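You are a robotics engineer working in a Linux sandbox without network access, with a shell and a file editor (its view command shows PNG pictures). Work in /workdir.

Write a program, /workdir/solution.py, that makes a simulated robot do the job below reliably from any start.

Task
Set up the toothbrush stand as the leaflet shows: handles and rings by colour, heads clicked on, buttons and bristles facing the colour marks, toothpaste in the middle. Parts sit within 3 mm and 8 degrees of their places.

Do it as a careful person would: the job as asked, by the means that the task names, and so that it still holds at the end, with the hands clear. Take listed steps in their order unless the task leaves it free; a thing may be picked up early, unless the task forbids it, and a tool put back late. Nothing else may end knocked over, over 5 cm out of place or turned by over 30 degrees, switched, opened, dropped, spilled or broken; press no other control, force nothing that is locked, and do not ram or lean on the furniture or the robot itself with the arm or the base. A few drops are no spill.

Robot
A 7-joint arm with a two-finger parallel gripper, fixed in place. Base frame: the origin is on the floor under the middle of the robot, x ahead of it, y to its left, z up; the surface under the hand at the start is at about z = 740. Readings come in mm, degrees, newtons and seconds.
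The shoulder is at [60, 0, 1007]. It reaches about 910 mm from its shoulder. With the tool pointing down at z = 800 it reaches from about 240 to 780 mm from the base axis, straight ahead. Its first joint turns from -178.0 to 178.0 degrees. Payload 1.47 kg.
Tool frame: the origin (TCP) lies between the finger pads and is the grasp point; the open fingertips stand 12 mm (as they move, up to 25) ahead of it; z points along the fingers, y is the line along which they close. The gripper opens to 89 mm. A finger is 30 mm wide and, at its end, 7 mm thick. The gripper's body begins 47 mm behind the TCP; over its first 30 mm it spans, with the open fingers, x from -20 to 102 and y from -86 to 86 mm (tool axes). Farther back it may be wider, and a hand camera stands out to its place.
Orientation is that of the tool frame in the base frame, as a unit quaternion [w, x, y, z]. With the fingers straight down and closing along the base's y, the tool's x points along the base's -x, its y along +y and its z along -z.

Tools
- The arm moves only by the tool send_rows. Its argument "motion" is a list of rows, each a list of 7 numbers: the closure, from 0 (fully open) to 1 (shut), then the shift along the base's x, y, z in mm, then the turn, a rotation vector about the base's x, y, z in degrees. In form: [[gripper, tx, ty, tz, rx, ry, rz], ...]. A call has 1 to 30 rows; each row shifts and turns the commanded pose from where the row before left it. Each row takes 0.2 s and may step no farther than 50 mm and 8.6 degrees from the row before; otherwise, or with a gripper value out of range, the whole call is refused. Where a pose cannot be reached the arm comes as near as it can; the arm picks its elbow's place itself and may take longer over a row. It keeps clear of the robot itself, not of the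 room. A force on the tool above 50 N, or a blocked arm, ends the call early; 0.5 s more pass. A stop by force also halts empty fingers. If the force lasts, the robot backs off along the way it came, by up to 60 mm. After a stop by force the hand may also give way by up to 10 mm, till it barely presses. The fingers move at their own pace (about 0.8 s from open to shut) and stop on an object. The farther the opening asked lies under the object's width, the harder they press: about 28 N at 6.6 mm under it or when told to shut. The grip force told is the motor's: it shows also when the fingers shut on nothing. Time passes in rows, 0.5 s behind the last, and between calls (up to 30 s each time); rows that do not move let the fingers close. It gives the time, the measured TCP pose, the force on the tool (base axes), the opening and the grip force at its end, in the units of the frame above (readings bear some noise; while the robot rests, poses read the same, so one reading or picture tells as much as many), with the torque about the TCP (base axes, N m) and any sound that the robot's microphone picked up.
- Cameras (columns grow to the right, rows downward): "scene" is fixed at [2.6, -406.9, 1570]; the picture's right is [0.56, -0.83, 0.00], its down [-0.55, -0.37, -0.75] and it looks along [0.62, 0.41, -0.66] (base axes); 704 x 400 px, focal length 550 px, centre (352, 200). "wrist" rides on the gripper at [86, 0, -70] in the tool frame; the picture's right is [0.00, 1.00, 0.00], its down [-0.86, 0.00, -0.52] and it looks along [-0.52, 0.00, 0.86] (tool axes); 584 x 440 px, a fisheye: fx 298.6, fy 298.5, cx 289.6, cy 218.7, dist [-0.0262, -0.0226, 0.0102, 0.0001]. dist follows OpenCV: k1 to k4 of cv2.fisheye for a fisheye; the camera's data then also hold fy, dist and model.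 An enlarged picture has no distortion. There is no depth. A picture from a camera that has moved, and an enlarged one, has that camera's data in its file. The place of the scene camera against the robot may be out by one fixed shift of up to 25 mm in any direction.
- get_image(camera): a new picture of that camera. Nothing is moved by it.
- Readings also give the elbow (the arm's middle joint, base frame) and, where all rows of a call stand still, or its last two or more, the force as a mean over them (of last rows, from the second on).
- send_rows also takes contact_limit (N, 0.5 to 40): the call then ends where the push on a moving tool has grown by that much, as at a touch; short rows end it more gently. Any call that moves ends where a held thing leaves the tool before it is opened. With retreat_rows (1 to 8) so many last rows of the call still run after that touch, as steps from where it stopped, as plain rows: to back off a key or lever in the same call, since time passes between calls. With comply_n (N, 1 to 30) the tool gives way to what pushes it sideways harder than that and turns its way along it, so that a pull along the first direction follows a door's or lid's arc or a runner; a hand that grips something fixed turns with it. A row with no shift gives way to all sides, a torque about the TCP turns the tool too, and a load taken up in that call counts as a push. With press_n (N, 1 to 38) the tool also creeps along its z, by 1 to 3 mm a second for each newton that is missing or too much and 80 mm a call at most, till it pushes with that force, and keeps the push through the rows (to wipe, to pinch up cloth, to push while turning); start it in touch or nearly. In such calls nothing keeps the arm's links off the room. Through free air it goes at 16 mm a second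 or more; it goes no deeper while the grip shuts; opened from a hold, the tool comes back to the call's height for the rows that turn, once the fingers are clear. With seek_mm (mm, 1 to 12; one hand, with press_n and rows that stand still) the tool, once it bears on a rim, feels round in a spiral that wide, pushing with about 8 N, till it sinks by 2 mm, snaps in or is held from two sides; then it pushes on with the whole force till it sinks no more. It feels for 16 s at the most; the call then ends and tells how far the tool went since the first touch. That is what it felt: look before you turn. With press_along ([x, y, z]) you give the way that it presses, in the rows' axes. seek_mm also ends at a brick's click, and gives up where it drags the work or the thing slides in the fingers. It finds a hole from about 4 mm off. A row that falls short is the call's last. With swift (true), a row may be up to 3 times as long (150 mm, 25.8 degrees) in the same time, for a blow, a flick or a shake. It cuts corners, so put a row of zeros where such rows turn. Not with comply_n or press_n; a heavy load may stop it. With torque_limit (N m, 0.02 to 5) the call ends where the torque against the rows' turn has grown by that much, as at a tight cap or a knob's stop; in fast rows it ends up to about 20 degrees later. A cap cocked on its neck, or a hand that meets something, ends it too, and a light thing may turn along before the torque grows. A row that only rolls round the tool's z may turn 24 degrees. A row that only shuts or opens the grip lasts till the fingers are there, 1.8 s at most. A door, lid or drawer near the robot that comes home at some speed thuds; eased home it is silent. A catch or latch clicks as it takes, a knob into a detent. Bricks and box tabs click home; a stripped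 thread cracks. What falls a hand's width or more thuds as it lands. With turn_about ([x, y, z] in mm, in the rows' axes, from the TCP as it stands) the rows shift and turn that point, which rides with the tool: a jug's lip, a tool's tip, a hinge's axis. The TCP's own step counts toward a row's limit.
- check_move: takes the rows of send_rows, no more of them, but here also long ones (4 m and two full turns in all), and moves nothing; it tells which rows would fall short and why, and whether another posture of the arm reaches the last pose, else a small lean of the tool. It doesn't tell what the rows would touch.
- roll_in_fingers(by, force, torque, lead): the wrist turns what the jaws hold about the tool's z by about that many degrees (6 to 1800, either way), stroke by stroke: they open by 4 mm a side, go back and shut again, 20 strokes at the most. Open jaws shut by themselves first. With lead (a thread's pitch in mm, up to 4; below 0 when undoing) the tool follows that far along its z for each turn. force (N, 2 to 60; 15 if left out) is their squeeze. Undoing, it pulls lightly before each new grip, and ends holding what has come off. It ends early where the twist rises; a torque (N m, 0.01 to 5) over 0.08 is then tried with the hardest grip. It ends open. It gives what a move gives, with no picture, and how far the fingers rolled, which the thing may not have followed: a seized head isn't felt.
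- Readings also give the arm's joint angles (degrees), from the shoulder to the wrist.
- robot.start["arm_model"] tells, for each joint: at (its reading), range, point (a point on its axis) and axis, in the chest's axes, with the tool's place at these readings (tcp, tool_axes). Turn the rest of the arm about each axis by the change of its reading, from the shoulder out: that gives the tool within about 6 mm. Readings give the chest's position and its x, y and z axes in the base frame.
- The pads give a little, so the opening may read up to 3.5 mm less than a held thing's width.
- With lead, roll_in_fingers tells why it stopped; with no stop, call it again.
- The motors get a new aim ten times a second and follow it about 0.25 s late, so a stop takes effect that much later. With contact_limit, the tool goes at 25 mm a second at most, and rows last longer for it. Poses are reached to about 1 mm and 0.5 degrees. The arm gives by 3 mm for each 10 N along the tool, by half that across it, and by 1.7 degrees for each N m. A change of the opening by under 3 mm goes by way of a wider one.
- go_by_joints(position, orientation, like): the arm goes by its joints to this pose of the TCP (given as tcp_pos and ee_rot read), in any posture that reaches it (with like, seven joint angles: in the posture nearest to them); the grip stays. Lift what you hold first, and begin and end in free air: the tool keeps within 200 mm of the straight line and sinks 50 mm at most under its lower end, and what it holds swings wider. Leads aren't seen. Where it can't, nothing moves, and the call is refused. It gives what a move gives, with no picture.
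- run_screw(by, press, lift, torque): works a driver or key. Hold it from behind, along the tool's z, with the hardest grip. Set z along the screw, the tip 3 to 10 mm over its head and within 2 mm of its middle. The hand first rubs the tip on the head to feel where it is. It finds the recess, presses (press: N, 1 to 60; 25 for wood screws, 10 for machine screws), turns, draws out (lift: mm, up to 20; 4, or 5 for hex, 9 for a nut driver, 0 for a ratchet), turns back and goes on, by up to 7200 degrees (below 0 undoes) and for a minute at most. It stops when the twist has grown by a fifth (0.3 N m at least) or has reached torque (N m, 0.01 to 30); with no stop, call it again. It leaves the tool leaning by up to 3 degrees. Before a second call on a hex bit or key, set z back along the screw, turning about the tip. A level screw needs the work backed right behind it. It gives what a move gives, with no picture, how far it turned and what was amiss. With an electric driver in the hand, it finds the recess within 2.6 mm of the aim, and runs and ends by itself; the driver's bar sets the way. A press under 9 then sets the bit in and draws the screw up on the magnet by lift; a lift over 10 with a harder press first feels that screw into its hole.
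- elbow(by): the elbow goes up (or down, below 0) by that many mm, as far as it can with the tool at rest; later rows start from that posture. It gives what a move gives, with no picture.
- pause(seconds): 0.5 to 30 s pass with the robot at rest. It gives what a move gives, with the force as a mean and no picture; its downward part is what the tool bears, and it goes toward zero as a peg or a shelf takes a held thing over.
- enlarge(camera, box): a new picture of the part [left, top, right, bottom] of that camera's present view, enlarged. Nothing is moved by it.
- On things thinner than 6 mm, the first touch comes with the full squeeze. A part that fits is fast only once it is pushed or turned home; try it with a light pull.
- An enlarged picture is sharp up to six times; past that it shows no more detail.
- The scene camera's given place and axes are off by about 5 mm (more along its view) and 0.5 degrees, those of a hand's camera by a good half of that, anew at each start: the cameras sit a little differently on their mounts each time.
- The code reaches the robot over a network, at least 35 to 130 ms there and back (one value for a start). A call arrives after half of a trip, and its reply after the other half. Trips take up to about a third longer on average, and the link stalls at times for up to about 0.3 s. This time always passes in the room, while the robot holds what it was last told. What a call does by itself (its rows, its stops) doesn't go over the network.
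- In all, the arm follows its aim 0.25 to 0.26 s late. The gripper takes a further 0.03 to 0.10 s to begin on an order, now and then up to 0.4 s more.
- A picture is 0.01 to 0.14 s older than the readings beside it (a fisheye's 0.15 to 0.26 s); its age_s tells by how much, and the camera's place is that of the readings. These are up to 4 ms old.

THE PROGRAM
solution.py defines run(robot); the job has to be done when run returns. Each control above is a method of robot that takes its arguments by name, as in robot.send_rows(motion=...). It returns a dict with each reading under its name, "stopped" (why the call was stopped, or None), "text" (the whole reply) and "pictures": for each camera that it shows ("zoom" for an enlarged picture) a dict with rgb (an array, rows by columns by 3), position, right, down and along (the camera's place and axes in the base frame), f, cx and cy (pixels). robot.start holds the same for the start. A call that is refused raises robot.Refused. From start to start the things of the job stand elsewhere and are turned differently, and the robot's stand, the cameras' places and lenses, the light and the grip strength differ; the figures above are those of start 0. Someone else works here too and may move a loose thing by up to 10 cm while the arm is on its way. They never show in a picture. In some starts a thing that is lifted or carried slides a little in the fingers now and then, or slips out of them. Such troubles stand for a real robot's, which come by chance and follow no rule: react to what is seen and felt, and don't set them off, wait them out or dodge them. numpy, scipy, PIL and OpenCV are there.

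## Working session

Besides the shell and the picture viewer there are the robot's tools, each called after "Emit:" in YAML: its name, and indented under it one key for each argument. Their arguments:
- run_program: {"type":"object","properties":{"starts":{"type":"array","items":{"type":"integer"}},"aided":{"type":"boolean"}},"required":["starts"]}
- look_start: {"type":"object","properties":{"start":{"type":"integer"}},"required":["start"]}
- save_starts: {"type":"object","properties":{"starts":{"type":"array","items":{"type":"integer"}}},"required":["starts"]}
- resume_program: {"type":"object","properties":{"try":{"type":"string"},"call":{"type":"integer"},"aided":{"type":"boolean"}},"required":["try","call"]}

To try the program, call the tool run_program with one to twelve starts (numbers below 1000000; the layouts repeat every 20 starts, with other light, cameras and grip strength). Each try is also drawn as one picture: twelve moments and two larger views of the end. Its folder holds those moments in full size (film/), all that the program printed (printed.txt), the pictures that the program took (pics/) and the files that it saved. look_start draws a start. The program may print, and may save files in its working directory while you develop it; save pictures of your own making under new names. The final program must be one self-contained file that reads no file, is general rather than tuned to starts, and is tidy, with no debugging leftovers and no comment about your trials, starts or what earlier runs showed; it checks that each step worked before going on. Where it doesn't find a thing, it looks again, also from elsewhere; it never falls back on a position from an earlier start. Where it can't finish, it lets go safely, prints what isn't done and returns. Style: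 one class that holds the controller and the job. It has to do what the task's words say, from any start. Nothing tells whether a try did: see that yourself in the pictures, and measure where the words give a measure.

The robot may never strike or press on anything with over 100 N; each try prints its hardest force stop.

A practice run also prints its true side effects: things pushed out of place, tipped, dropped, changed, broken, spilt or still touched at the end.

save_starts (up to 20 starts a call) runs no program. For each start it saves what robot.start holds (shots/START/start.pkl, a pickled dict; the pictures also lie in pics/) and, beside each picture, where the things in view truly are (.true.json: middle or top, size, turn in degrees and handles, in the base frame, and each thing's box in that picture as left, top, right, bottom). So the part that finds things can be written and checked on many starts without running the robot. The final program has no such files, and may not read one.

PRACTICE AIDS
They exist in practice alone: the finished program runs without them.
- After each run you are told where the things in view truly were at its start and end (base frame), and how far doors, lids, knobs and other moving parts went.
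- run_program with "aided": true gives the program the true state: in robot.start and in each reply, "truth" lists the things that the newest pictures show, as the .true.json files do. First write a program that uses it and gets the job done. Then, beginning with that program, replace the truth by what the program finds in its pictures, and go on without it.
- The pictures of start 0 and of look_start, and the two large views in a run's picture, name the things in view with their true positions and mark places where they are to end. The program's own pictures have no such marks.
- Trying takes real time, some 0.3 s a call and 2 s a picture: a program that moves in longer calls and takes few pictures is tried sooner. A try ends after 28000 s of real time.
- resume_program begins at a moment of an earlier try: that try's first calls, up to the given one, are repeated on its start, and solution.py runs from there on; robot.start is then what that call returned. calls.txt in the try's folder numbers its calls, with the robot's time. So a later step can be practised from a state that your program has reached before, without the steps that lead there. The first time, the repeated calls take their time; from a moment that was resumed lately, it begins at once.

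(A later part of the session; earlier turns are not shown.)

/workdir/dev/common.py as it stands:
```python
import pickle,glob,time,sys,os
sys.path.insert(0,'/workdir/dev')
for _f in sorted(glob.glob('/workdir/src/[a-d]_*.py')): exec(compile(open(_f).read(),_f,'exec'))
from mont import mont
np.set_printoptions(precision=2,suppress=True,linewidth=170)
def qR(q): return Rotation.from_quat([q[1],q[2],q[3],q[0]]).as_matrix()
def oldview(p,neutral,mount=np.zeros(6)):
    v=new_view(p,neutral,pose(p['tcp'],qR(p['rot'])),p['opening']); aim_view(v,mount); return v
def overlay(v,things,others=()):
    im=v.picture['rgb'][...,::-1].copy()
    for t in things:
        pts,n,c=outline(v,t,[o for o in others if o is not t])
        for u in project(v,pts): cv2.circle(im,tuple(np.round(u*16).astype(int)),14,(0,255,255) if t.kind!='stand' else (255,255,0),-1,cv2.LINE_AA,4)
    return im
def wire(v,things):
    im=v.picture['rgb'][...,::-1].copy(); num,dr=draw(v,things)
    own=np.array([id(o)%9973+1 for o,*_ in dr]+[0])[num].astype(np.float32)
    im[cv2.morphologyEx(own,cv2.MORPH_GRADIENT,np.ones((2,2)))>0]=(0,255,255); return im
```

```bash
cd /workdir && sed -n 400,770p src/d_job.py
```

```text
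        if thing.host:
            self.locate(thing.host)
            if self.examine(thing, roam=1):
                return
        elif thing.lost and thing.pose is not None:
            for host, seat in list(self.seats_near(thing)):
                thing.host, thing.seat = host, seat
                thing.pose = self.resting(thing)
                if self.examine(thing, roam=1):
                    return
        thing.lost, thing.host, thing.faced = True, None, False
        for guess in self.guesses(thing):
            if thing is self.rack and thing.pose is not None and guess[:3, 0] @ thing.pose[:3, 0] < 0:
                guess = guess @ pose(rotation=spin(180.0))
            before, thing.pose = thing.pose, guess
            self.shift(thing, before)
            if self.examine(thing, roam=1.5):
                return
        raise RuntimeError(f"the {thing.name} is nowhere to be seen")

    def glance(self):
        """Checks in a wide picture that the things in sight have stayed put; returns those that have not."""
        view = self.view_of(self.wide_picture())
        drawing, moved = draw(view, self.known()), []
        for thing in self.known(self.held):
            if thing.kind != "ring" and thing.host is None and length(middle_of(thing) - view.origin) < 650:
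                score, seen = agreement(thing.shape, thing.pose[None], [view], [open_ground(view, thing, drawing)])
                thing.glanced = score[0], seen[0]
                if seen[0] > 0.6 and score[0] < 0:
                    moved.append(thing)
        return moved

    # ----------------------------------------------------------------------- getting to know the table

    def explore(self):
        """Finds the things in broad views, and calibrates the camera's mount on the stand."""
        views, doubtful = self.survey(SURVEYS[0]), []
        for thing in self.things:
            thing.lost = True
        for thing in self.things:
            if thing.kind != "head":
                guess, score = self.search(thing, views)
                thing.pose, thing.lost = (guess, False) if score > 0.1 else (None, True)
                if score < 0.35 and thing.kind in ("handle", "paste"):
                    doubtful.append(thing)
        self.locate(self.stand)
        self.calibrate()
        self.locate(self.rack)
        for head, x in zip(self.heads, PEGS):
            head.host, head.seat, head.lost = self.rack, [x, 0, RACK_TOP], False
            head.pose = self.rack.pose @ pose(head.seat)
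        for thing in doubtful:
            self.attempt(self.locate, thing)

    def calibrate(self):
        """Reads the marks' colours, and fits the stand and the camera's mount to views from several sides."""
        stand, views = self.stand, []
        outward = bearing(stand.pose[:3, 3] - SHOULDER_SPOT)
        marks = np.concatenate([part.corners for part in stand.shape.pieces if part.weight > 1])
        for aside, slant, distance in ((0, 10, 300), (-80, 40, 300), (-60, 2, 240), (0, 40, 380), (60, 2, 240), (80, 40, 300)):
            self.travel(self.viewpoint(stand, outward + aside, slant, distance))
            views.append(self.close_view(carried(stand.pose, marks), margin=22))
        patches = carried(stand.pose, marks.reshape(len(SOCKETS), -1, 3).mean(axis=1))[:, None] + circle(4, 0, 8)
        likes = sum(np.array([sampled(colour_map(view, colour), project(view, patches)).mean(axis=1)
                              for colour in COLOURS]).T for view in views)
        stand.colour = tuple(COLOURS[index] for index in linear_sum_assignment(-likes)[1])
        stand.shape = shape_of("stand", stand.colour)
        views += self.overview
        for search in (10, 3):
            share, _ = fit(stand, views, self.known(stand), [10, 10, 5, FIXED, FIXED, 3], search=search, mount=self.mount)
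        stand.quality = share, 0
        if share < 0.3:
            raise RuntimeError("the stand's marks don't fit")
        for thing in self.known(stand):
            thing.pose = shifted(thing.pose, UP * (stand.pose[2, 3] - self.table))
        self.table = stand.pose[2, 3]

    # ----------------------------------------------------------------------- planning

    def effort(self, tools, part, gap, host):
        """The cost of gripping or releasing a part at each of the tool poses, with the ways there and back."""
        cost, wrists = np.full(len(tools), np.inf), drawn_back(tools, WRIST_BACK)[:, :3, 3]
        good = np.flatnonzero((wrists[:, 2] > self.table + 55) & (length(wrists - self.chain.points[1]) < 730)
                              & (hand_gaps(tools, WIDTH[part.kind] + gap, [], self.table, ()) > LEAST_GAP))
        things = self.known(part)
        hosts = [thing for thing in things if host and host.kind == "handle" and (thing is host or thing.host is host)]
        raised = shifted(tools, UP * (self.depth_in(part, host) + LIFT_GAP))
        cost[good], gaps = 0, np.full(len(tools), np.inf)
        for stop in (tools, drawn_back(tools, APPROACH[part.kind]), raised):
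            if len(good):
                joints, reached = inverse(self.chain, stop[good])
                cost[good] = np.maximum(cost[good], strain_of(joints, reached))
                gaps[good] = np.minimum(gaps[good], gaps_of(*arm_balls(self.chain, joints), things, self.table) - 6)
                good = good[np.isfinite(cost[good]) & (gaps[good] > LEAST_GAP)]
        for distance in (0, 15, 35, 60):
            gaps[good] = np.minimum(gaps[good], hand_gaps(drawn_back(tools[good], distance), WIDTH[part.kind] + gap,
                                                          things, self.table, hosts))
        return cost + crowding_of(gaps)

    def plan(self, part, goals, costs, host):
        """The cheapest grasp and goal with which a part can be both taken and set down, or None."""
        grasps, grasp_costs = grasps_of(part)
        grasp_costs = grasp_costs + self.effort(part.pose @ grasps, part, PICK_GAP, part.host)
        tools = goals[:, None] @ grasps
        totals = grasp_costs + np.reshape(costs, (-1, 1)) + length(turn_between(tools.reshape(-1, 4, 4), np.tile(
            part.pose @ grasps, (len(goals), 1, 1)))).reshape(len(goals), -1) / 300
        queue, best = np.argsort(totals, axis=None)[:np.isfinite(totals).sum()], None
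        for first in range(0, len(queue), 400):
            goal, grasp = np.unravel_index(queue[first:first + 400], totals.shape)
            if best and best.cost < totals[goal[0], grasp[0]] + 1:
                break
            cost = totals[goal, grasp] + self.effort(tools[goal, grasp], part, RELEASE_GAP, host)
            pick = np.argmin(cost)
            if cost[pick] < (best.cost if best else np.inf):
                best = SimpleNamespace(grasp=grasps[grasp[pick]], goal=goals[goal[pick]], host=host, cost=cost[pick])
        return best

    @staticmethod
    def depth_in(part, host):
        return DEPTH[part.kind] if host else 0.0

    def table_goals(self, part, rotation):
        """Poses of a part in an attitude, turned all ways on the roomiest spots of bare table, and their costs."""
        spots = np.array([spin(azimuth) @ [radius, 0, self.table] + SHOULDER_SPOT
                          for azimuth in range(-45, 46, 5) for radius in (400, 440, 480, 520)])
        cost = 3 * np.maximum(0, 60 - gaps_of(spots[:, None] + UP * 10, 60, self.known(part), -np.inf))
        cost += 0.2 * length(spots - part.pose[:3, 3]) + 0.3 * np.abs(length(spots[:, :2] - SHOULDER_SPOT[:2]) - 480)
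        bare = np.minimum(*[wood_round(spots, radius, self.overview) for radius in (20, 45)])
        spots = spots[np.argsort(cost + 600 * np.maximum(0, 0.8 - bare))[:3]]
        rotations, rise = spin(TURNS) @ rotation, (WIDTH if tilt_of(rotation) > 45 else HEIGHT)[part.kind] / 2
        goals = pose(spots[:, None] + UP * rise - rotations[:, :, 2] * HEIGHT[part.kind] / 2, rotations).reshape(-1, 4, 4)
        gaps = gaps_of(carried(goals, part.shape.skin), 0, self.known(part), -np.inf)
        return goals, crowding_of(gaps, 30) + np.repeat(0.2 * np.arange(len(spots)), len(TURNS))

    def plan_for(self, part, place):
        """Straight to its place if that can be done; else onto the table, standing or at least nearer."""
        goal = self.goal_of(place)
        if part.kind in ("ring", "paste"):
            plan = self.plan(part, goal @ pose(rotation=spin(TURNS)), 0 * TURNS, place.host)
        else:
            plan = None if lying(part) else self.plan(part, goal[None], 0, place.host)
        if not plan:
            goals, costs = self.table_goals(part, np.eye(3))
            facing = [bearing(each[..., :3, 0]) - bearing(each[..., :3, 3] - SHOULDER_SPOT) for each in (goals, goal)]
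            plan = self.plan(part, goals, 5 + costs + part.faced * (wrapped(facing[0] - facing[1]) / 70) ** 2, None)
        if not plan and lying(part):
            goals, costs = self.table_goals(part, laid_down(-part.pose[2, :3]))
            plan = self.plan(part, goals[::3], 10 + costs[::3], None)
        return plan

    def easiest_head(self, place):
        """Of the heads that are left, the one that is easiest to bring to a place."""
        free = [head for head in self.heads if all(head is not other.part for other in self.places)]
        for head in free:
            if not head.lost and not head.faced:
                self.locate(head)
        plans = [None if head.lost else self.plan_for(head, place) for head in free]
        return free[np.argmin([plan.cost if plan else np.inf for plan in plans])]

    # ----------------------------------------------------------------------- handling

    def grip(self, part, grasp):
        """Comes along the fingers after a last look, and closes them on a part."""
        width, planned = WIDTH[part.kind], part.pose
        self.open_to(width + PICK_GAP)
        self.travel(drawn_back(planned @ grasp, APPROACH[part.kind]))
        view = self.close_view(carried(planned, part.shape.corners))
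        if not self.measure(part, [view], respin=False) or length(part.pose[:3, 3] - planned[:3, 3]) > 5:
            raise RuntimeError(f"the {part.name} is no longer where it was")
        target = part.pose @ grasp
        self.slide(drawn_back(target, APPROACH[part.kind] - 5))
        if self.slide(target, step=5, contact_limit=5) and length(self.tool[:3, 3] - target[:3, 3]) > 3:
            raise RuntimeError(f"the fingers met something on their way to the {part.name}")
        self.settle(target, 0.7)
        self.open_to(0.0)
        if not width - 9 < self.reading["opening"] < width + 2:
            raise RuntimeError(f"the fingers missed the {part.name}")
        self.held, self.hold = part, np.linalg.inv(grasp)

    def lift(self, part):
        rise, part.host = self.depth_in(part, part.host) + LIFT_GAP, None
        self.slide(shifted(self.aim, UP * rise), step=6)

    def sight_in_hand(self, part, goal, host):
        """Measures the held part, which may have slid down, and a handle below it; returns the goal as it then stands."""
        view = self.close_view(np.r_[carried(part.pose, part.shape.corners), carried(goal, circle(14, -15, 8))], margin=8)
        expected, best = part.pose, (0.2, part.pose)
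        for drop in SLIDES[part.kind]:
            part.pose = shifted(expected, -UP * drop)
            share = self.measure(part, [view]) - 0.06 * (drop > 0)
            if share > best[0]:
                best = share, part.pose
            if share > 0.55 and length(part.pose[:3, 3] - expected[:3, 3]) < 2:
                break
        part.pose, self.hold = best[1], np.linalg.inv(self.tool) @ best[1]
        if not host or host.kind != "handle":
            return goal
        seat = np.linalg.inv(host.pose) @ goal
        if not self.measure(host, [view], respin=False):
            raise RuntimeError(f"the {host.name} isn't where it was")
        return pose((host.pose @ seat)[:3, 3], goal[:3, :3])

    def line_up(self, part, goal, host, offset):
        """Brings the held part to an offset from its goal, till a look shows it there. Returns the goal."""
        for look in range(4):
            goal = self.sight_in_hand(part, goal, host)
            target = shifted(goal @ np.linalg.inv(self.hold), offset)
            near = length(target[:3, 3] - self.aim[:3, 3]) < 1.5 and length(turn_between(target, self.aim)) < 2
            if self.slide(target, step=5, rests=1, contact_limit=4):
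                self.slide(shifted(self.aim, UP * LIFT_GAP), step=5, rests=2)
                continue
            self.settle(target)
            if near or look > 1 or not host:
                return goal
        raise RuntimeError(f"the {part.name} meets something on its way")

    def set_down(self, part, goal, host):
        """Lowers the held part onto its host or the table by feel; tries beside the spot where it is blocked."""
        depth, entered = self.depth_in(part, host), ENTERED[part.kind] if host else 8
        self.travel(shifted(goal @ np.linalg.inv(self.hold), UP * (depth + LIFT_GAP)))
        for attempt in range(7):
            nudge = spin(140.0 * attempt) @ [(1 + 0.25 * attempt) * (attempt > 1), 0, 0]
            goal = self.line_up(part, goal, host, nudge + UP * (depth + 4))
            home = self.aim[2, 3] - depth - 4
            self.slide(shifted(self.aim, -UP * (depth + 10)), step=2, contact_limit=4)
            if self.tool[2, 3] - home < entered:
                break
            self.slide(shifted(self.aim, UP * (home + depth + LIFT_GAP - self.aim[2, 3])), step=5, rests=2)
        else:
            raise RuntimeError(f"the {part.name} won't go in")
        part.host, part.seat = host, (np.linalg.inv(host.pose) @ goal)[:3, 3] if host else None
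        if part.kind == "head" and host:
            self.click(home)
        part.pose = goal

    def click(self, home):
        """Presses a head down its shaft, to where the tool is at a given height, till it is heard to snap."""
        snaps = self.snaps
        for force in (17, 28):
            self.slide(shifted(self.aim, UP * (home - 1.3 * force - self.aim[2, 3])), step=1.5, contact_limit=force)
            if self.snaps > snaps:
                break

    def let_go(self, part):
        self.held = None
        self.open_to(WIDTH[part.kind] + RELEASE_GAP)
        self.slide(drawn_back(self.aim, APPROACH[part.kind]), step=8)

    # ----------------------------------------------------------------------- the steps

    def lay_out(self):
        """The places of the parts, step by step as in the leaflet, the farthest of each step first."""
        sockets = sorted(zip(SOCKETS, self.stand.colour),
                         key=lambda each: -length((self.stand.pose @ [each[0], 0, 0, 1])[:2] - SHOULDER_SPOT[:2]))
        for kind, parts, height in (("handle", self.handles, SOCKET_FLOOR), ("ring", self.rings, SHOULDER),
                                    ("head", {}, NECK_TOP)):
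            for x, colour in sockets:
                host, seat = (self.stand, [x, 0, height]) if kind == "handle" else (self.handles[colour], [0, 0, height])
                self.places.append(SimpleNamespace(kind=kind, colour=colour, part=parts.get(colour), host=host,
                                                   seat=seat, done=False))
        self.places.append(SimpleNamespace(kind="paste", colour="middle", part=self.paste, host=self.stand,
                                           seat=[0, 0, SOCKET_FLOOR], done=False))

    def goal_of(self, place):
        """On the host's seat and along its axis, with the front toward the marks."""
        frame = axis_frame(place.host.pose[:3, 2], self.stand.pose[:3, 1])
        return pose((place.host.pose @ pose(place.seat))[:3, 3], frame)

    def misfit(self, place):
        """How far a place's part is off: sideways, in height, in tilt and in spin."""
        offset = np.linalg.inv(self.goal_of(place)) @ place.part.pose
        turning = abs(bearing(offset[:3, 0])) * (place.kind in ("handle", "head"))
        return np.array([length(offset[:2, 3]), abs(offset[2, 3]), tilt_of(offset), turning])

    def fill(self, place):
        """Works on a place till its part is seen to sit right."""
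        part = place.part = place.part or self.easiest_head(place)
        for _ in range(5):
            self.locate(part)
            place.done = bool(np.all(self.misfit(place) < TOLERANCES[place.kind]))
            if place.done:
                return
            for thing in self.glance():
                self.locate(thing)
            plan = self.plan_for(part, place)
            if not plan:
                raise RuntimeError(f"the {part.name} can't be gripped where it is")
            self.grip(part, plan.grasp)
            if part.kind == "head" and part.host is place.host:
                target = self.goal_of(place) @ plan.grasp
                self.slide(shifted(target, UP * (self.aim[2, 3] - target[2, 3])), step=6)
                self.click(target[2, 3])
            else:
                self.lift(part)
                self.set_down(part, plan.goal, plan.host)
            self.let_go(part)
        raise RuntimeError(f"the {part.name} still doesn't sit right")

    def recover(self):
        """After a setback: leaves what is held in its seat or puts it on the table, and draws the hand back."""
        part = self.held
        if part and not part.host:
            options = [self.table_goals(part, rotation) for rotation in (np.eye(3), laid_down(self.hold[2, :3]))]
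            goals, costs = (np.concatenate(each) for each in zip(*options))
            tools = goals @ np.linalg.inv(self.hold)
            costs += self.effort(tools, part, RELEASE_GAP, None) + length(turn_between(tools, self.aim)) / 100
            self.set_down(part, goals[np.argmin(costs)], None)
        if part:
            self.let_go(part)
        else:
            self.open_to(self.opening or self.reading["opening"] + RELEASE_GAP)
            if self.aim[2, 3] < self.table + 250:
                self.slide(drawn_back(self.aim, 50))
        if self.drift() > 45:
            self.take_posture(pose([500, 0, self.table + 360], leaning(0.0, 22.0)))

    def attempt(self, step, *arguments):
        """Runs a step, and makes things safe if it fails. Tells whether it went through."""
        for action in (lambda: step(*arguments), self.recover, self.recover, self.recover):
            try:
                action()
                return action != self.recover
            except (RuntimeError, self.robot.Refused) as setback:
                print(f"Setback: {setback}.")
        return False

    def set_up(self):
        """Goes through the leaflet's steps; within a step, what fails is taken up again after the rest."""
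        for kind in ("handle", "ring", "head", "paste"):
            for _ in range(4):
                for number, place in enumerate(self.places):
                    earlier = [other for other in self.places[:number] if other.colour == place.colour]
                    if place.kind == kind and not place.done and all(other.done for other in earlier):
                        if not self.attempt(self.fill, place) and kind == "head" and place.part:
                            place.part = place.part if place.part.host is place.host else None

    def inspect(self):
        """Looks at all parts once more, since a later step may have disturbed an earlier one."""
        for place in sorted(self.places, key=lambda each: each.colour):
            if place.done:
                place.done = self.attempt(self.locate, place.part) and bool(np.all(self.misfit(place) < TOLERANCES[place.kind]))

    def work(self):
        if not any(self.attempt(self.explore) for _ in range(3)):
            print("Not done: the stand and the rack were not found, so nothing was set up.")
            return
        self.lay_out()
        for _ in range(3):
            self.set_up()
            self.inspect()
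            if all(place.done for place in self.places):
                break
        self.attempt(self.withdraw)
        undone = [f"{place.colour} {place.kind}" for place in self.places if not place.done]
        print("Not done: " + ", ".join(undone) + "." if undone else "The stand is set up.")

    def withdraw(self):
        if self.held:
            self.recover()
        self.travel(self.viewpoint(self.stand, bearing(self.stand.pose[:3, 3]), 30, 420))


def run(robot):
    StandJob(robot).work()
```

```bash
cd /workdir && cat src/b_vision.py
```

```text
# --------------------------------------------------------------------------- pictures

# Hue, half the hue's range, least and most saturation, least and most brightness. Hue and
# saturation are of log colour ratios about white; brightness is the log of that over the wood's.
TONES = dict(red=(-10, 27, 0.3, 9, -9, 9), orange=(-62, 26, 0.46, 9, -0.6, 9), wood=(-60, 32, 0.21, 0.6, -9, 9),
             green=(-133, 32, 0.15, 9, -9, 9), teal=(-177, 29, 0.17, 9, -9, 9), blue=(135, 35, 0.06, 0.3, -0.5, 9),
             bristle=(145, 42, 0.24, 9, -9, 9), purple=(55, 42, 0.16, 9, -9, 9), white=(0, 999, -9, 0.19, -0.35, 9),
             paper=(0, 999, -9, 0.17, -9, 9), pale=(0, 999, -9, 0.3, -0.6, 9), dark=(0, 999, -9, 0.2, -9, -0.15))
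WHITE_FROM_WOOD = np.array([-0.19, 0.25])


def log_colour(rgb):
    logs = np.log(np.asarray(rgb, np.float32) + 4)
    return np.stack([logs[..., 0] - logs[..., 1], logs[..., 2] - logs[..., 1], logs.max(axis=-1)], axis=-1)


def neutral_of(rgb):
    """White's colour ratios and the wood's brightness, from a picture that mostly shows the table."""
    height, width = rgb.shape[:2]
    pixels = rgb[height // 5:height * 3 // 5, width // 4:width * 3 // 4].reshape(-1, 3)
    logs = log_colour(pixels)
    warmth = logs[:, 0] - logs[:, 1]
    wood = np.abs(warmth - np.percentile(warmth, 70)) < 0.12
    unclipped = wood & (pixels[:, 0] <= max(250, np.percentile(pixels[wood, 0], 10)))
    return np.r_[np.median(logs[unclipped, :2], axis=0) + WHITE_FROM_WOOD, np.median(logs[wood, 2])]


def likeness(colour, tones):
    """From 0 to 1, how much each of the tones (log colours less the neutral) looks like a colour."""
    if colour == "mark":
        return np.max([likeness(each, tones) for each in COLOURS], axis=0)
    hue, spread, least, most, darkest, brightest = TONES[colour]
    saturation = np.hypot(tones[..., 0], tones[..., 1])
    margins = ((spread - np.abs(wrapped(bearing(tones) - hue))) / 14,
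               (saturation - least) / (0.04 + 0.12 * max(least, 0)), (most - saturation) / 0.07,
               (tones[..., 2] - darkest) / 0.25, (brightest - tones[..., 2]) / 0.25)
    return np.clip(0.5 + np.min(margins, axis=0), 0, 1)


def new_view(picture, neutral, tool, opening):
    """The exposure changes from picture to picture, so brightness is taken against the wood in each."""
    tones = (log_colour(picture["rgb"]) - neutral).astype(np.float32)
    wood = tones[::6, ::6, 2][likeness("wood", tones[::6, ::6]) > 0.5]
    if len(wood) > 600:
        tones[..., 2] -= np.median(wood)
    return SimpleNamespace(picture=picture, tool=tool, opening=opening, tones=tones, maps={}, origin=None, axes=None)


def aim_view(view, mount):
    """Places a view's camera, given the error of its mount (a shift and a turn in its own axes)."""
    picture = view.picture
    axes = Rotation.from_matrix([picture["right"], picture["down"], picture["along"]]).as_matrix()
    view.origin, view.axes = picture["position"] + mount[:3] @ axes, turn(mount[3:]) @ axes


def printed(view):
    """From 0 to 1, how much fine dark detail there is round each pixel."""
    brightness = view.tones[..., 2]
    ink = cv2.morphologyEx(brightness, cv2.MORPH_BLACKHAT, np.ones((9, 9))) > 0.12
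    return np.clip(cv2.blur(ink.astype(np.float32), (71, 71)) / 0.05, 0, 1)


def without_glare(view):
    """A view's tones, scaled so that the wood nearby has its usual saturation; glare washes both out alike."""
    small = view.tones[::8, ::8]
    saturation = length(small[..., :2])
    warm = ((np.abs(bearing(small) - TONES["wood"][0]) < 30) & (saturation > 0.14) & (saturation < 0.45)).astype(float)
    usual = length(WHITE_FROM_WOOD)
    local = cv2.GaussianBlur(warm * (saturation - usual), (0, 0), 9) / (cv2.GaussianBlur(warm, (0, 0), 9) + 0.02)
    scale = cv2.resize(usual / np.clip(usual + local, 0.2, 0.36), view.tones.shape[1::-1])
    return view.tones * np.stack([scale, scale, np.ones_like(scale)], axis=-1)


def colour_map(view, colour):
    if colour not in view.maps:
        view.maps[colour] = likeness(colour, without_glare(view) if colour == "orange" else view.tones)
        if colour == "paper":
            view.maps[colour] *= printed(view)
        if colour == "white":
            view.maps[colour] *= 1 - colour_map(view, "blue")
    return view.maps[colour]


def bent(angle, dist):
    square = angle * angle
    return angle * (1 + square * (dist[0] + square * (dist[1] + square * (dist[2] + square * dist[3]))))


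def project(view, points):
    """The pixels (column, row) at which points appear."""
    picture, local = view.picture, (points - view.origin) @ view.axes.T
    if "dist" in picture:
        off_axis = np.hypot(local[..., 0], local[..., 1]) + 1e-9
        scale = bent(np.minimum(np.arctan2(off_axis, local[..., 2]), 1.5), picture["dist"]) / off_axis
    else:
        scale = 1 / np.maximum(local[..., 2], 1)
    focal = [picture["f"], picture.get("fy", picture["f"])]
    return local[..., :2] * scale[..., None] * focal + [picture["cx"] - 0.5, picture["cy"] - 0.5]


def rays(view, pixels):
    picture = view.picture
    flat = (pixels - [picture["cx"] - 0.5, picture["cy"] - 0.5]) / picture["f"]
    if "dist" in picture:
        angles = np.linspace(0, 1.4, 200)
        flat = unit(flat) * np.tan(np.interp(length(flat), bent(angles, picture["dist"]), angles))[:, None]
    return unit(np.c_[flat, np.ones(len(flat))] @ view.axes)


def draw(view, things, hand=True):
    """Paints the hand and the things, far to near.

    Returns a picture of piece numbers (-1 where there is none) and, for each number,
    the thing (None for the hand), its piece, and the outline as pixels and as points.
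    """
    height, width = view.tones.shape[:2]
    items = [(None, piece("hand", corners), view.tool) for corners in hand_pieces(view.opening) if hand]
    items += [(thing, part, thing.pose) for thing in things for part in thing.shape.pieces]
    drawn = []
    for thing, part, frame in items:
        points = carried(frame, part.corners)
        if ((points - view.origin) @ view.axes[2]).min() < 8:
            continue
        pixels = project(view, points)
        if (pixels.max(axis=0) < 0).any() or (pixels.min(axis=0) > (width, height)).any():
            continue
        hull = cv2.convexHull(pixels.astype(np.float32), returnPoints=False)[:, 0]
        underlay = thing is not None and thing.shape.boxes and part.corners[:, 2].max() <= STAND_TOP + 1
        depth = 1e5 - part.corners[:, 2].max() if underlay else length(points.mean(axis=0) - view.origin)
        drawn.append((depth, thing, part, pixels[hull], points[hull]))
    drawn = [entry[1:] for entry in sorted(drawn, key=lambda entry: -entry[0])]
    numbers = np.full((height, width), -1, np.int16)
    for number, (_, _, pixels, _) in enumerate(drawn):
        cv2.fillConvexPoly(numbers, np.round(pixels * 16).astype(np.int32), number, shift=4)
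    return numbers, drawn


def open_ground(view, thing, drawing, anywhere=False, through=("dark", "blue")):
    """Where in a view a thing could show: not where the drawing has the hand or other things, but for some colours."""
    numbers, drawn = drawing
    reach = np.inf if anywhere else length(middle_of(thing) - view.origin) + 10
    hides = [owner is not thing and length(points.mean(axis=0) - view.origin) < reach and part.colour not in through
             for owner, part, _, points in drawn]
    covered = np.array(hides + [False])[numbers] | (view.picture["rgb"].max(axis=-1) < 12)
    ground = cv2.dilate(covered.astype(np.uint8), np.ones((3, 3))) == 0
    ground[[0, -1]], ground[:, [0, -1]] = False, False
    return ground


def sampled(image, pixels):
    """An image's values at the nearest pixels, or at its border."""
    columns = np.clip(pixels[..., 0] + 0.5, 0, image.shape[1] - 1).astype(int)
    return image[np.clip(pixels[..., 1] + 0.5, 0, image.shape[0] - 1).astype(int), columns]


def wood_round(spots, radius, views):
    """How much of a level circle round each spot shows as bare wood in some view."""
    points = spots[:, None] + circle(radius, 0, 12)
    return np.max([sampled(np.pad(colour_map(view, "wood"), 1), project(view, points) + 1) for view in views],
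                  axis=0).mean(axis=1)


def agreement(shape, poses, views, grounds):
    """For each pose: how well the views' colours agree with the shape (up to 1), and in how many views' worth.

    The shape's colours should show within its outline, and should not go on just outside it.
    """
    all_points = carried(poses, shape.points)
    all_normals = shape.normals @ np.swapaxes(poses[:, :3, :3], 1, 2)
    total, seen = np.zeros((2, len(poses)))
    for view, ground in zip(views, grounds):
        framed = sampled(ground, project(view, all_points[:, ::10])).any(axis=1)
        points, normals = all_points[framed], all_normals[framed]
        distance = length(view.origin - points)
        facing = np.sum(normals * (view.origin - points), axis=-1) / distance
        inside, rim = np.where(facing > 0.25, facing, 0), np.abs(facing) <= 0.25
        pixels = project(view, points + normals * (rim * (1.5 + 2 * distance / view.picture["f"]))[..., None])
        like, wood, shown = np.zeros(facing.shape), sampled(colour_map(view, "wood"), pixels), sampled(ground, pixels)
        for colour in set(shape.colours):
            like[:, shape.colours == colour] = sampled(colour_map(view, colour), pixels[:, shape.colours == colour])
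        inside = inside * shown / (inside.sum(axis=1, keepdims=True) + 5)
        spill = np.sum(like * rim * shown, axis=1, keepdims=True) / (np.sum(rim * shown, axis=1, keepdims=True) + 3)
        votes = like * (shape.colours != "wood") - (1 - like) * (0.4 + 0.6 * wood) - 0.8 * spill
        total[framed] += np.sum(inside * votes, axis=1)
        seen[framed] += inside.sum(axis=1)
    return total / (seen + 0.2), seen


def climb(shape, poses, views, grounds, jitter, random, frame=np.eye(3)):
    """Improves candidate poses by ever smaller random changes; returns the best and its agreement.

    The jitter is along and about the frame's axes, and lastly about the thing's own axis.
    """
    for step in range(9):
        scores, seen = agreement(shape, poses, views, grounds)
        best = poses[np.argsort(-scores * np.sqrt(seen + 0.1))[:max(4, 40 >> step)]]
        parents = best[np.arange(200) % len(best)]
        noise = random.normal(size=(200, 7)) * jitter * 0.72 ** step * random.uniform(0.2, 1.2, (200, 1))
        rotations = turn(noise[:, 3:6] @ frame.T) @ parents[:, :3, :3] @ spin(noise[:, 6])
        middles = carried(parents, shape.middle[None])[:, 0] + noise[:, :3] @ frame.T
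        poses = np.concatenate([best, pose(middles - rotations @ shape.middle, rotations)])
    return best[0], agreement(shape, best[:1], views, grounds)[0][0]


def face_front(thing, views, grounds):
    """Spins a handle or a head till its button or bristles lie where they show; returns how well they do."""
    colour = "white" if thing.kind == "handle" else "bristle"
    start, scores = thing.pose, []
    angles = np.arange(0, 360, 10.0)
    for angle in angles:
        thing.pose, score = start @ pose(rotation=spin(angle)), 0.0
        for view, ground in zip(views, grounds):
            numbers, drawn = draw(view, [thing], hand=False)
            front = np.array([part.colour == colour and part.weight > 1 for _, part, _, _ in drawn] + [False])
            pixel_area = (length(middle_of(thing) - view.origin) / view.picture["f"]) ** 2
            score += np.sum(colour_map(view, colour)[front[numbers] & ground] - 0.3) * pixel_area
        scores.append(score)
    thing.pose = start @ pose(rotation=spin(angles[np.argmax(scores)]))
    return max(scores)


def seed_poses(shape, colour, attitudes, views, grounds, random):
    """Turns each attitude at random, and slides it till one of its points of a colour meets a pixel of it."""
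    origins, directions = [], []
    for view, ground in zip(views, grounds):
        mask = ((colour_map(view, colour) > 0.6) & ground).astype(np.uint8)
        _, blobs, stats, _ = cv2.connectedComponentsWithStats(mask)
        area = stats[blobs[rows, columns], cv2.CC_STAT_AREA]
        kept = (area >= 5) & (random.random(len(area)) < 30 / area ** 0.7)
        directions.append(rays(view, np.c_[columns, rows][kept]))
        origins.append(np.tile(view.origin, (kept.sum(), 1)))
    origins, directions = np.concatenate(origins), np.concatenate(directions)
    downward = np.flatnonzero(directions[:, 2] < -0.25)
    if not len(downward):
        return attitudes[:0]
    chosen = random.choice(downward, len(attitudes))
    poses = pose(rotation=spin(random.uniform(0, 360, len(attitudes)))) @ attitudes
    sights = directions[chosen]
    own = np.flatnonzero(shape.colours == colour)[None].repeat(len(poses), axis=0)
    facing = np.einsum("npd,nd->np", shape.normals[own], np.einsum("nij,ni->nj", poses[:, :3, :3], -sights))
    probes = own[np.arange(len(poses)), np.argmax(facing * random.random(facing.shape), axis=1)]
    spots = np.einsum("nij,nj->ni", poses[:, :3, :3], shape.points[probes]) + poses[:, :3, 3]
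    hits = origins[chosen] + sights * ((spots[:, 2] - origins[chosen, 2]) / sights[:, 2])[:, None]
    return shifted(poses, hits - spots)


def outline(view, thing, others):
    """Points on the visible colour edges of a thing, their outward normals in the picture, and their colours."""
    numbers, drawn = draw(view, others + [thing])
    height, width = numbers.shape
    colours = np.array([part.colour for _, part, _, _ in drawn] + ["none"])
    own = np.array([owner is thing for owner, *_ in drawn] + [False])
    step = max(2.5, view.picture["f"] / length(middle_of(thing) - view.origin))
    found = [(np.zeros((0, 3)), np.zeros((0, 2)), colours[:0])]
    for number, (owner, part, pixels, points) in enumerate(drawn):
        if owner is not thing or not part.sharp:
            continue
        sides = np.roll(pixels, -1, axis=0) - pixels
        ends = np.cumsum(length(sides))
        along = np.arange(step / 2, ends[-1], step)
        side = np.searchsorted(ends, along)
        share = 1 - ((ends[side] - along) / length(sides)[side])[:, None]
        spots = points[side] + share * (np.roll(points, -1, axis=0) - points)[side]
        normals = unit(sides[side]) @ [[0, -1], [1, 0]]
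        near = np.round(project(view, spots)[:, None] + normals[:, None] * [[-2], [2], [3.5]]).astype(int)
        framed = ((near > 2) & (near < (width - 3, height - 3))).all(axis=(1, 2))
        shown = numbers[np.clip(near[..., 1], 0, height - 1), np.clip(near[..., 0], 0, width - 1)]
        alike = colours[shown] == part.colour
        kept = framed & own[shown[:, 0]] & alike[:, 0] & ~alike[:, 1:].any(axis=1) & (shown[:, 1] < number)
        found.append((spots[kept], normals[kept], colours[np.full(kept.sum(), number)]))
    return [np.concatenate(column_) for column_ in zip(*found)]


def edge_strengths(view, pixels, normals, colours, reach):
    """Along each normal: the offsets at which the given colour seems to end, and how clearly it does."""
    offsets = np.arange(-reach - 3, reach + 4)
    lines = pixels[:, None] + normals[:, None] * offsets[:, None]
    tones = 0
    for across in (-1, 0, 1):
        spots = (lines + across * normals[:, None, ::-1] * [1, -1]).astype(np.float32)
        tones = tones + cv2.remap(view.tones, spots, None, cv2.INTER_LINEAR, borderMode=cv2.BORDER_REPLICATE) / 3
    like = np.zeros(tones.shape[:2])
    for colour in set(colours):
        like[colours == colour] = likeness("pale" if colour == "white" else colour, tones[colours == colour])
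    rgb = np.exp(tones[..., 2:] + np.stack([tones[..., 0], 0 * like, tones[..., 1]], axis=-1)
                 - np.maximum(0, tones[..., :2].max(axis=-1, keepdims=True)))
    slope = length(rgb[:, 2:] - rgb[:, :-2])
    before, here, after = slope[:, 1:-3], slope[:, 2:-2], slope[:, 3:-1]
    change = length((tones[:, 5:-1] - tones[:, 1:-5]) * [1.5, 1.5, 1])
    ending = np.where((colours == "white")[:, None], 1, 1 - 0.9 * like[:, 6:])
    strengths = ((here > before) & (here >= after)) * np.clip(change / 0.2 - 0.25, 0, 1) * like[:, :-6] * ending
    peaks = np.clip(0.5 * (before - after) / np.minimum(before - 2 * here + after, -1e-9), -0.5, 0.5)
    return offsets[3:-3] + peaks, strengths


def edge_terms(view, thing, others, frame, pivot, search):
    """A view's edge candidates in mm, and how each edge moves with the unknowns.

    These are the thing's pose, the camera's mount, and small errors in the shape's size and stoutness.
    """
    points, normals, colours = outline(view, thing, others)
    if len(points) < 8:
        return None
    pixels = project(view, points)
    slopes = np.stack([np.sum((project(view, points + 0.01 * axis) - pixels) * normals, axis=1) / 0.01
                       for axis in np.eye(3)], axis=1)
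    scale = length(slopes)
    offsets, strengths = edge_strengths(view, pixels, normals, colours, int(np.clip(search * scale.mean(), 3, 45)))
    slopes /= scale[:, None]
    local, local_slopes = (points - view.origin) @ view.axes.T, slopes @ view.axes.T
    jacobian = np.c_[slopes @ frame, np.radians(np.cross(points - pivot, slopes)) @ frame,
                     -local_slopes, np.radians(np.cross(local, local_slopes)),
                     np.sum(slopes * (points - middle_of(thing)), axis=1) / thing.shape.reach, np.ones(len(points))]
    return SimpleNamespace(offsets=offsets / scale[:, None], strengths=strengths, jacobian=jacobian,
                           noise=0.1 + 0.25 / scale.mean())


def fit(thing, views, others, freedom, frame=np.eye(3), pivot=None, search=4.0, mount=None):
    """Moves a thing till its outline lies on the edges in the views.

    The freedom tells how far it may be off along and about the frame's axes through the pivot.
    A given mount error is refined along with it. Returns the share of the outline that met an
    edge, and how uncertain the six coordinates remain.
    """
    start = thing.pose
    pivot = middle_of(thing) if pivot is None else pivot
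    stiffness = 1 / np.square(np.r_[freedom, [1e-5] * 6 if mount is None else [4, 4, 4, 0.5, 0.5, 0.5], 0.25, 0.12])
    state = np.r_[np.zeros(6), np.zeros(6) if mount is None else mount, 0, 0]
    share, normal = 0.0, np.diag(stiffness)
    for widths in ((0.6, 0.45, 0.3, 0.2), (0.25, 0.15, 0.1, 0), (0.1, 0, 0), (0, 0)):
        terms = [edge_terms(view, thing, others, frame, pivot + frame @ state[:3], search * (0.4 + 1.5 * widths[0]))
                 for view in views]
        terms = [term for term in terms if term]
        if not terms:
            break
        change = np.zeros(len(state))
        for width in np.repeat(widths, 2):
            normal, pull, met = np.diag(stiffness), -stiffness * (state + change), []
            for term in terms:
                misses = term.offsets - (term.jacobian @ change)[:, None]
                weights = term.strengths * np.exp(-0.5 * (misses / max(width * search, 2 * term.noise)) ** 2)
                met.append(weights.max(axis=1))
                weights /= (weights.sum(axis=1, keepdims=True) + 0.15) * term.noise ** 2 * 24
                normal += term.jacobian.T @ (term.jacobian * weights.sum(axis=1)[:, None])
                pull += term.jacobian.T @ (weights * misses).sum(axis=1)
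            change += np.linalg.solve(normal, pull)
            share = np.concatenate(met).mean()
        state[:12] += change[:12]
        rotation = turn(frame @ state[3:6])
        thing.pose = pose(pivot + frame @ state[:3] - rotation @ pivot, rotation) @ start
        if mount is not None:
            mount[:] = state[6:12]
            for view in views:
                aim_view(view, mount)
    return share, np.sqrt(np.diag(np.linalg.inv(normal)))[:6]
```

```bash
cd /workdir && cat dev/wrap.py dev/build.sh dev/cases.py dev/ed.py dev/t5.py; ls runs | tail -20
```

```text
# ---- practice wrapper (not part of the final program)
import pickle, time, builtins, traceback
_f = open('log.txt', 'w'); _t0 = time.time(); _cases = []
np.set_printoptions(precision=1, suppress=True, linewidth=200)
def LOG(*a): builtins.print(*a, file=_f, flush=True)
class Abort(Exception): pass
_n = [0]; _mute = [False]; _rng = np.random.default_rng(); BUDGET = 5; CALLS = 1150; DROPS = {}; TWIST = 1
def print(*a):
    builtins.print(*a); LOG('PRINT', *a); _n[0] += 1
    if _n[0] > BUDGET: raise Abort()
class Proxy:
    def __init__(s, r): s._r = r; s.start = r.start; s.Refused = r.Refused; s.n = 0; s.truth = []; s.clock = 0; s.pics = 0; s.drop = None
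    def __getattr__(s, name):
        def call(**k):
            if s.drop is not None and name == 'send_rows':
                m = k['motion']
                if s.drop < len(m) - 3:
                    for row in m[s.drop:s.drop + 3]: row[0] = 0.45
                    k['motion'] = m; LOG('DROP at row', s.drop, 'of', len(m)); s.drop = None
                else: s.drop = None if 'contact_limit' in k or m[0][0] < 0.99 else max(0, s.drop - len(m))
            r = getattr(s._r, name)(**k); s.n += 1
            if s.n > CALLS: raise Abort()
            s.clock = r.get('clock', s.clock)
            for cam, p in r['pictures'].items(): p['id'] = 'P%d' % s.pics; p['truth'] = r.get('truth'); s.pics += 1
            if 'tcp_pos' in r and not r['pictures']:
                snd = [l for l in r['text'].split('\n') if 'sound' in l or 'hear' in l]
                LOG('   .%d %s%s t%.0f' % (s.n, name, len(k.get('motion', [])), s.clock), 'r%.0f' % (time.time() - _t0), k.get('contact_limit', ''), r['tcp_pos'], 'F', r['force'], 'op', r['opening'], 'q', np.round(r['joint angles']).astype(int), r['stopped'] or '', *snd)
            return r
        return call
def _state(j, t):
    return dict(kind=t.kind, colour=t.colour, pose=t.pose, lost=t.lost, faced=t.faced, seat=t.seat, host=[i for i, o in enumerate(j.things) if o is t.host])
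def _vs_truth(t, truth):
    key = dict(stand='toothbrush stand', rack='brush head rack', paste='toothpaste dispenser', head='brush head', leaflet='leaflet', handle='%s toothbrush handle' % (t.colour,), ring='%s ring' % (t.colour,))[t.kind]
    T = [x for x in truth or [] if x['name'] == key]
    if not T or t.pose is None: return '?'
    m = middle_of(t) if t.kind != 'leaflet' else (t.pose @ [0, 96.5, 133, 1])[:3]; x = min(T, key=lambda x: length(m - x['centre']))
    return 'err %s yaw %.0f tilt %.0f/%s' % (m - x['centre'], wrapped(bearing(t.pose[:3, 0]) - x['yaw']) if t.kind not in ('ring', 'paste') else 0, tilt_of(t.pose), x['tilt'])
class Logged(StandJob):
    def snap(s, what, thing, views, **k):
        return dict(what=what, thing=[i for i, o in enumerate(s.things) if o is thing][0], things=[_state(s, t) for t in s.things], held=s.held is thing, tool=s.tool, table=s.table, mount=s.mount.copy(), neutral=s.neutral, args=k,
                    views=[dict({a: b for a, b in v.picture.items() if a != 'rgb'}, tool=v.tool, opening=v.opening) for v in views])
    def measure(s, thing, views, *a, **k):
        c = s.snap('measure', thing, views, a=a, k=k); before = thing.pose
        ok = StandJob.measure(s, thing, views, *a, **k); c['ok'] = ok; c['result'] = thing.pose; _cases.append(c)
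        if not _mute[0]: LOG('M%d' % (len(_cases) - 1), thing.name, 'held' if thing is s.held else 'on ' + thing.host.kind if thing.host else '', views[-1].picture['id'], 'f%.0f' % views[-1].picture['f'], 'ok' if ok else 'FAIL', 'q %.2f %.2f' % thing.quality, 'moved', thing.pose[:3, 3] - before[:3, 3], turn_between(before, thing.pose), 'faced' * int(thing.faced), _vs_truth(thing, views[-1].picture['truth']))
        return ok
    def search(s, thing, views, *a, **k):
        c = s.snap('search', thing, views, a=a, k=k); r = StandJob.search(s, thing, views, *a, **k); c['result'] = r; _cases.append(c)
        LOG('S%d' % (len(_cases) - 1), thing.name, 'propped' * len(k), '%.2f' % r[1], r[0] is not None and r[0][:3, 3], _vs_truth(SimpleNamespace(**dict(vars(thing), pose=r[0])), [t for v in views for t in v.picture['truth'] or []]))
        return r
    def calibrate(s):
        StandJob.calibrate(s); LOG('CAL', s.mount.round(2).tolist(), 'table %.2f' % s.table, s.stand.colour, s.stand.quality, s.stand.pose[:3, 3], '%.1f' % bearing(s.stand.pose[:3, 0]), _vs_truth(s.stand, [t for v in s.overview for t in v.picture['truth'] or []]))
    def close_view(s, *a, **k):
        v = StandJob.close_view(s, *a, **k); _cases.append(s.snap('view', s.stand, [v])); return v
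    def glance(s):
        for t in s.things: t.glanced = None
        r = StandJob.glance(s); LOG('G', s.robot.n, [t.name for t in r], *['%s %.2f/%.1f' % (t.name, *t.glanced) for t in s.things if t.glanced and t.glanced[1] > .3]); return r
    def plan_for(s, part, place):
        p = StandJob.plan_for(s, part, place); LOG('PLAN', part.name, *(('to', p.host.name if p.host else 'table', 'lean %.0f cost %.1f' % (180 - tilt_of(p.grasp), p.cost), p.goal[:3, 3]) if p else ('NONE',))); return p
    def sight_in_hand(s, part, goal, host):
        before = part.pose; n = len(_cases); _mute[0] = True
        try: g = StandJob.sight_in_hand(s, part, goal, host)
        finally: _mute[0] = False
        T = _cases[n]['views'][0]['truth']; ms = [c for c in _cases[n + 1:] if c['held']]
        LOG('H%d' % (n + 1), part.name, ['%.2f' % c['ok'] for c in ms], 'was', _vs_truth(SimpleNamespace(**dict(vars(part), pose=before)), T), 'now', _vs_truth(part, T), *(('host q%.2f' % host.quality[0], _vs_truth(host, T)) if host and host.kind == 'handle' else ()))
        return g
    def lift(s, part):
        StandJob.lift(s, part); s.lifts = getattr(s, 'lifts', 0) + 1
        if DROPS and not getattr(part, 'dropped', 0) and _rng.random() < DROPS.get(part.kind, 0): s.robot.drop = _rng.integers(1, 18); part.dropped = 1
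    def click(s, home):
        StandJob.click(s, home)
        if TWIST and not getattr(s, 'twisted', 0):
            s.twisted = 1; p = s.held; a = s.aim; c = pose(p.pose[:3, 3])
            for ang in (0.0, 20.0, 0.0):
                s.slide(c @ pose(rotation=spin(ang)) @ np.linalg.inv(c) @ a, rests=2); T = s.wide_picture()['truth']
                LOG('TWIST', ang, s.reading['wrist_torque'], [(x['name'], x['yaw']) for x in T if length(np.array(x['centre'][:2]) - c[:2, 3]) < 9])
    def misfit(s, place):
        m = StandJob.misfit(s, place); LOG('FIT', place.colour, place.kind, m); return m
def run(robot):
    r = Proxy(robot)
    try: Logged(r).work()
    except Abort: builtins.print('ABORTED')
    except Exception: LOG(traceback.format_exc()); builtins.print('CRASHED, see log')
    finally:
        pickle.dump(_cases, open('cases.pkl', 'wb')); LOG('END real %.0f cpu %.0f calls %d pics %d clock %.0f' % (time.time() - _t0, time.process_time(), r.n, r.pics, r.clock))
cd /workdir; cat src/[a-d]_*.py > solution.py; [ "$1" = final ] || cat dev/wrap.py >> solution.py; python -m py_compile solution.py; rm -rf __pycache__
exec(open('/workdir/dev/common.py').read())
_w=open('/workdir/dev/wrap.py').read(); exec(_w[_w.index('def _vs_truth'):_w.index('class Logged')])
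class Run:
    def __init__(s,d):
        s.d=glob.glob('/workdir/runs/'+d+'*')[0]; s.C=pickle.load(open(s.d+'/cases.pkl','rb'))
        s.files=[f for f in sorted(glob.glob(s.d+'/pics/*.png'),key=lambda f:int(os.path.basename(f).split('_')[0])) if not os.path.basename(f).startswith('000')]
        ids=sorted({v['id'] for c in s.C for v in c['views']})
        s.old={i:k for k,i in enumerate(ids)} if not ids[0].startswith('P') else None
    def rgb(s,i): return cv2.imread(s.files[s.old[i] if s.old else int(i[1:])])[...,::-1].copy()
    def job(s,n):
        c=s.C[n]; j=StandJob(SimpleNamespace(start=pickle.load(open('/workdir/shots/0/start.pkl','rb'))))
        for t,st in zip(j.things,c['things']):
            t.colour=st['colour']; t.shape=shape_of(t.kind,t.colour); t.pose=st['pose']; t.lost=st['lost']; t.faced=st['faced']; t.host=j.things[st['host'][0]] if st['host'] else None
        for t,st in zip(j.things,c['things']):
            t.seat=st.get('seat')
            if t.host and t.seat is None:
                l=(np.linalg.inv(t.host.pose)@t.pose)[:3,3]
                t.seat={'handle':[min(SOCKETS,key=lambda x:abs(x-l[0])),0,22],'paste':[0,0,22],'ring':[0,0,SHOULDER],'head':[min(PEGS,key=lambda x:abs(x-l[0])),0,RACK_TOP] if t.host.kind=='rack' else [0,0,NECK_TOP]}[t.kind]
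        j.table,j.mount,j.neutral,j.tool=c['table'],c['mount'].copy(),c['neutral'],c['tool']; th=j.things[c['thing']]
        if c['held']: j.held=th
        V=[]
        for v in c['views']:
            w=new_view(dict(v,rgb=s.rgb(v['id'])),j.neutral,v['tool'],v['opening']); aim_view(w,j.mount); V.append(w)
        return j,th,V,c
    def show(s,ns,out='a',cols=4,scale=.62,result=True,crop=None):
        ims=[]
        for n in ns:
            j,t,V,c=s.job(n); v=V[-1]
            if result and c['what']=='measure': t.pose=c['result']
            im=overlay(v,[t],j.known(t)) if c['what']=='measure' else v.picture['rgb'][...,::-1].copy()
            if crop:
                u=project(v,carried(t.pose,np.array([crop[0]],float)))[0]; h=crop[1]*v.picture['f']/length(middle_of(t)-v.origin)
                im=cv2.resize(cv2.getRectSubPix(im,(int(2*h),int(2*h)),tuple(u)),(584,584),interpolation=cv2.INTER_CUBIC)
            cv2.putText(im,str(n),(5,30),0,1,(255,0,0),2); ims.append(im)
        mont(ims,'/workdir/view/%s.png'%out,cols,scale)
A='/workdir/src/a_shapes.py'; B='/workdir/src/b_vision.py'; C='/workdir/src/c_plans.py'; D='/workdir/src/d_job.py'; W='/workdir/dev/wrap.py'
def sub(f,a,b,n=1):
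    s=open(f).read(); assert s.count(a)>=1,(f,a); open(f,'w').write(s.replace(a,b) if n==0 else s.replace(a,b,n))
def span(f,a,z,b):
    s=open(f).read(); i=s.index(a); k=s.index(z,i+1); open(f,'w').write(s[:i]+b+s[k:])
# feasibility of plans for lying parts at random spots
exec(open('/workdir/dev/cases.py').read())
import collections
R=Run(sys.argv[1]); kind=sys.argv[2]; rng=np.random.default_rng(1)
j,t,V,c=R.job(0); OV=V
n=[i for i,c in enumerate(R.C) if c['what']=='measure' and c['things'][c['thing']]['kind']==(kind if kind!='paste' else 'head') and not c['held']][0]
j,t,V,c=R.job(n); j.overview=OV; j.lay_out()
if kind=='paste': t=j.paste
place=[p for p in j.places if p.kind==kind and (p.part is t or kind=='head')][0]
res=collections.defaultdict(list); t0=time.time()
for k in range(int(sys.argv[3])):
    r=rng.uniform(400,900); az=rng.uniform(-35,35); h=rng.uniform(0,360)
    Rm=spin(h+az)@laid_down(spin(rng.uniform(0,360))[:,0]); t.host=None
    t.pose=pose(spin(az)@[r,0,j.table+WIDTH[kind]/2]-Rm[:,2]*HEIGHT[kind]/2,Rm)
    if kind=='ring': t.pose=righted(t.pose)
    if gaps_of(carried(t.pose,t.shape.skin),0,j.known(t),-np.inf)<1: continue
    p=j.plan_for(t,place); g=gaps_of(carried(t.pose,t.shape.skin),0,j.known(t),-np.inf)
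    res[int(r//100)].append(('-(h%d g%d)'%(abs(wrapped(h)),g) if not p else 'P' if p.host else 'L' if tilt_of(p.goal)>45 else 'S'))
for k in sorted(res): print(kind,k*100,*res[k])
print('%.0fs'%(time.time()-t0))
009_start29
010_start0
011_start0
011_start25
012_start0
012_start25
013_start0
013_start25
014_start0
014_start1
014_start2
014_start3
014_start4
014_start5
015_start10
015_start4
015_start6
015_start7
015_start8
015_start9
```

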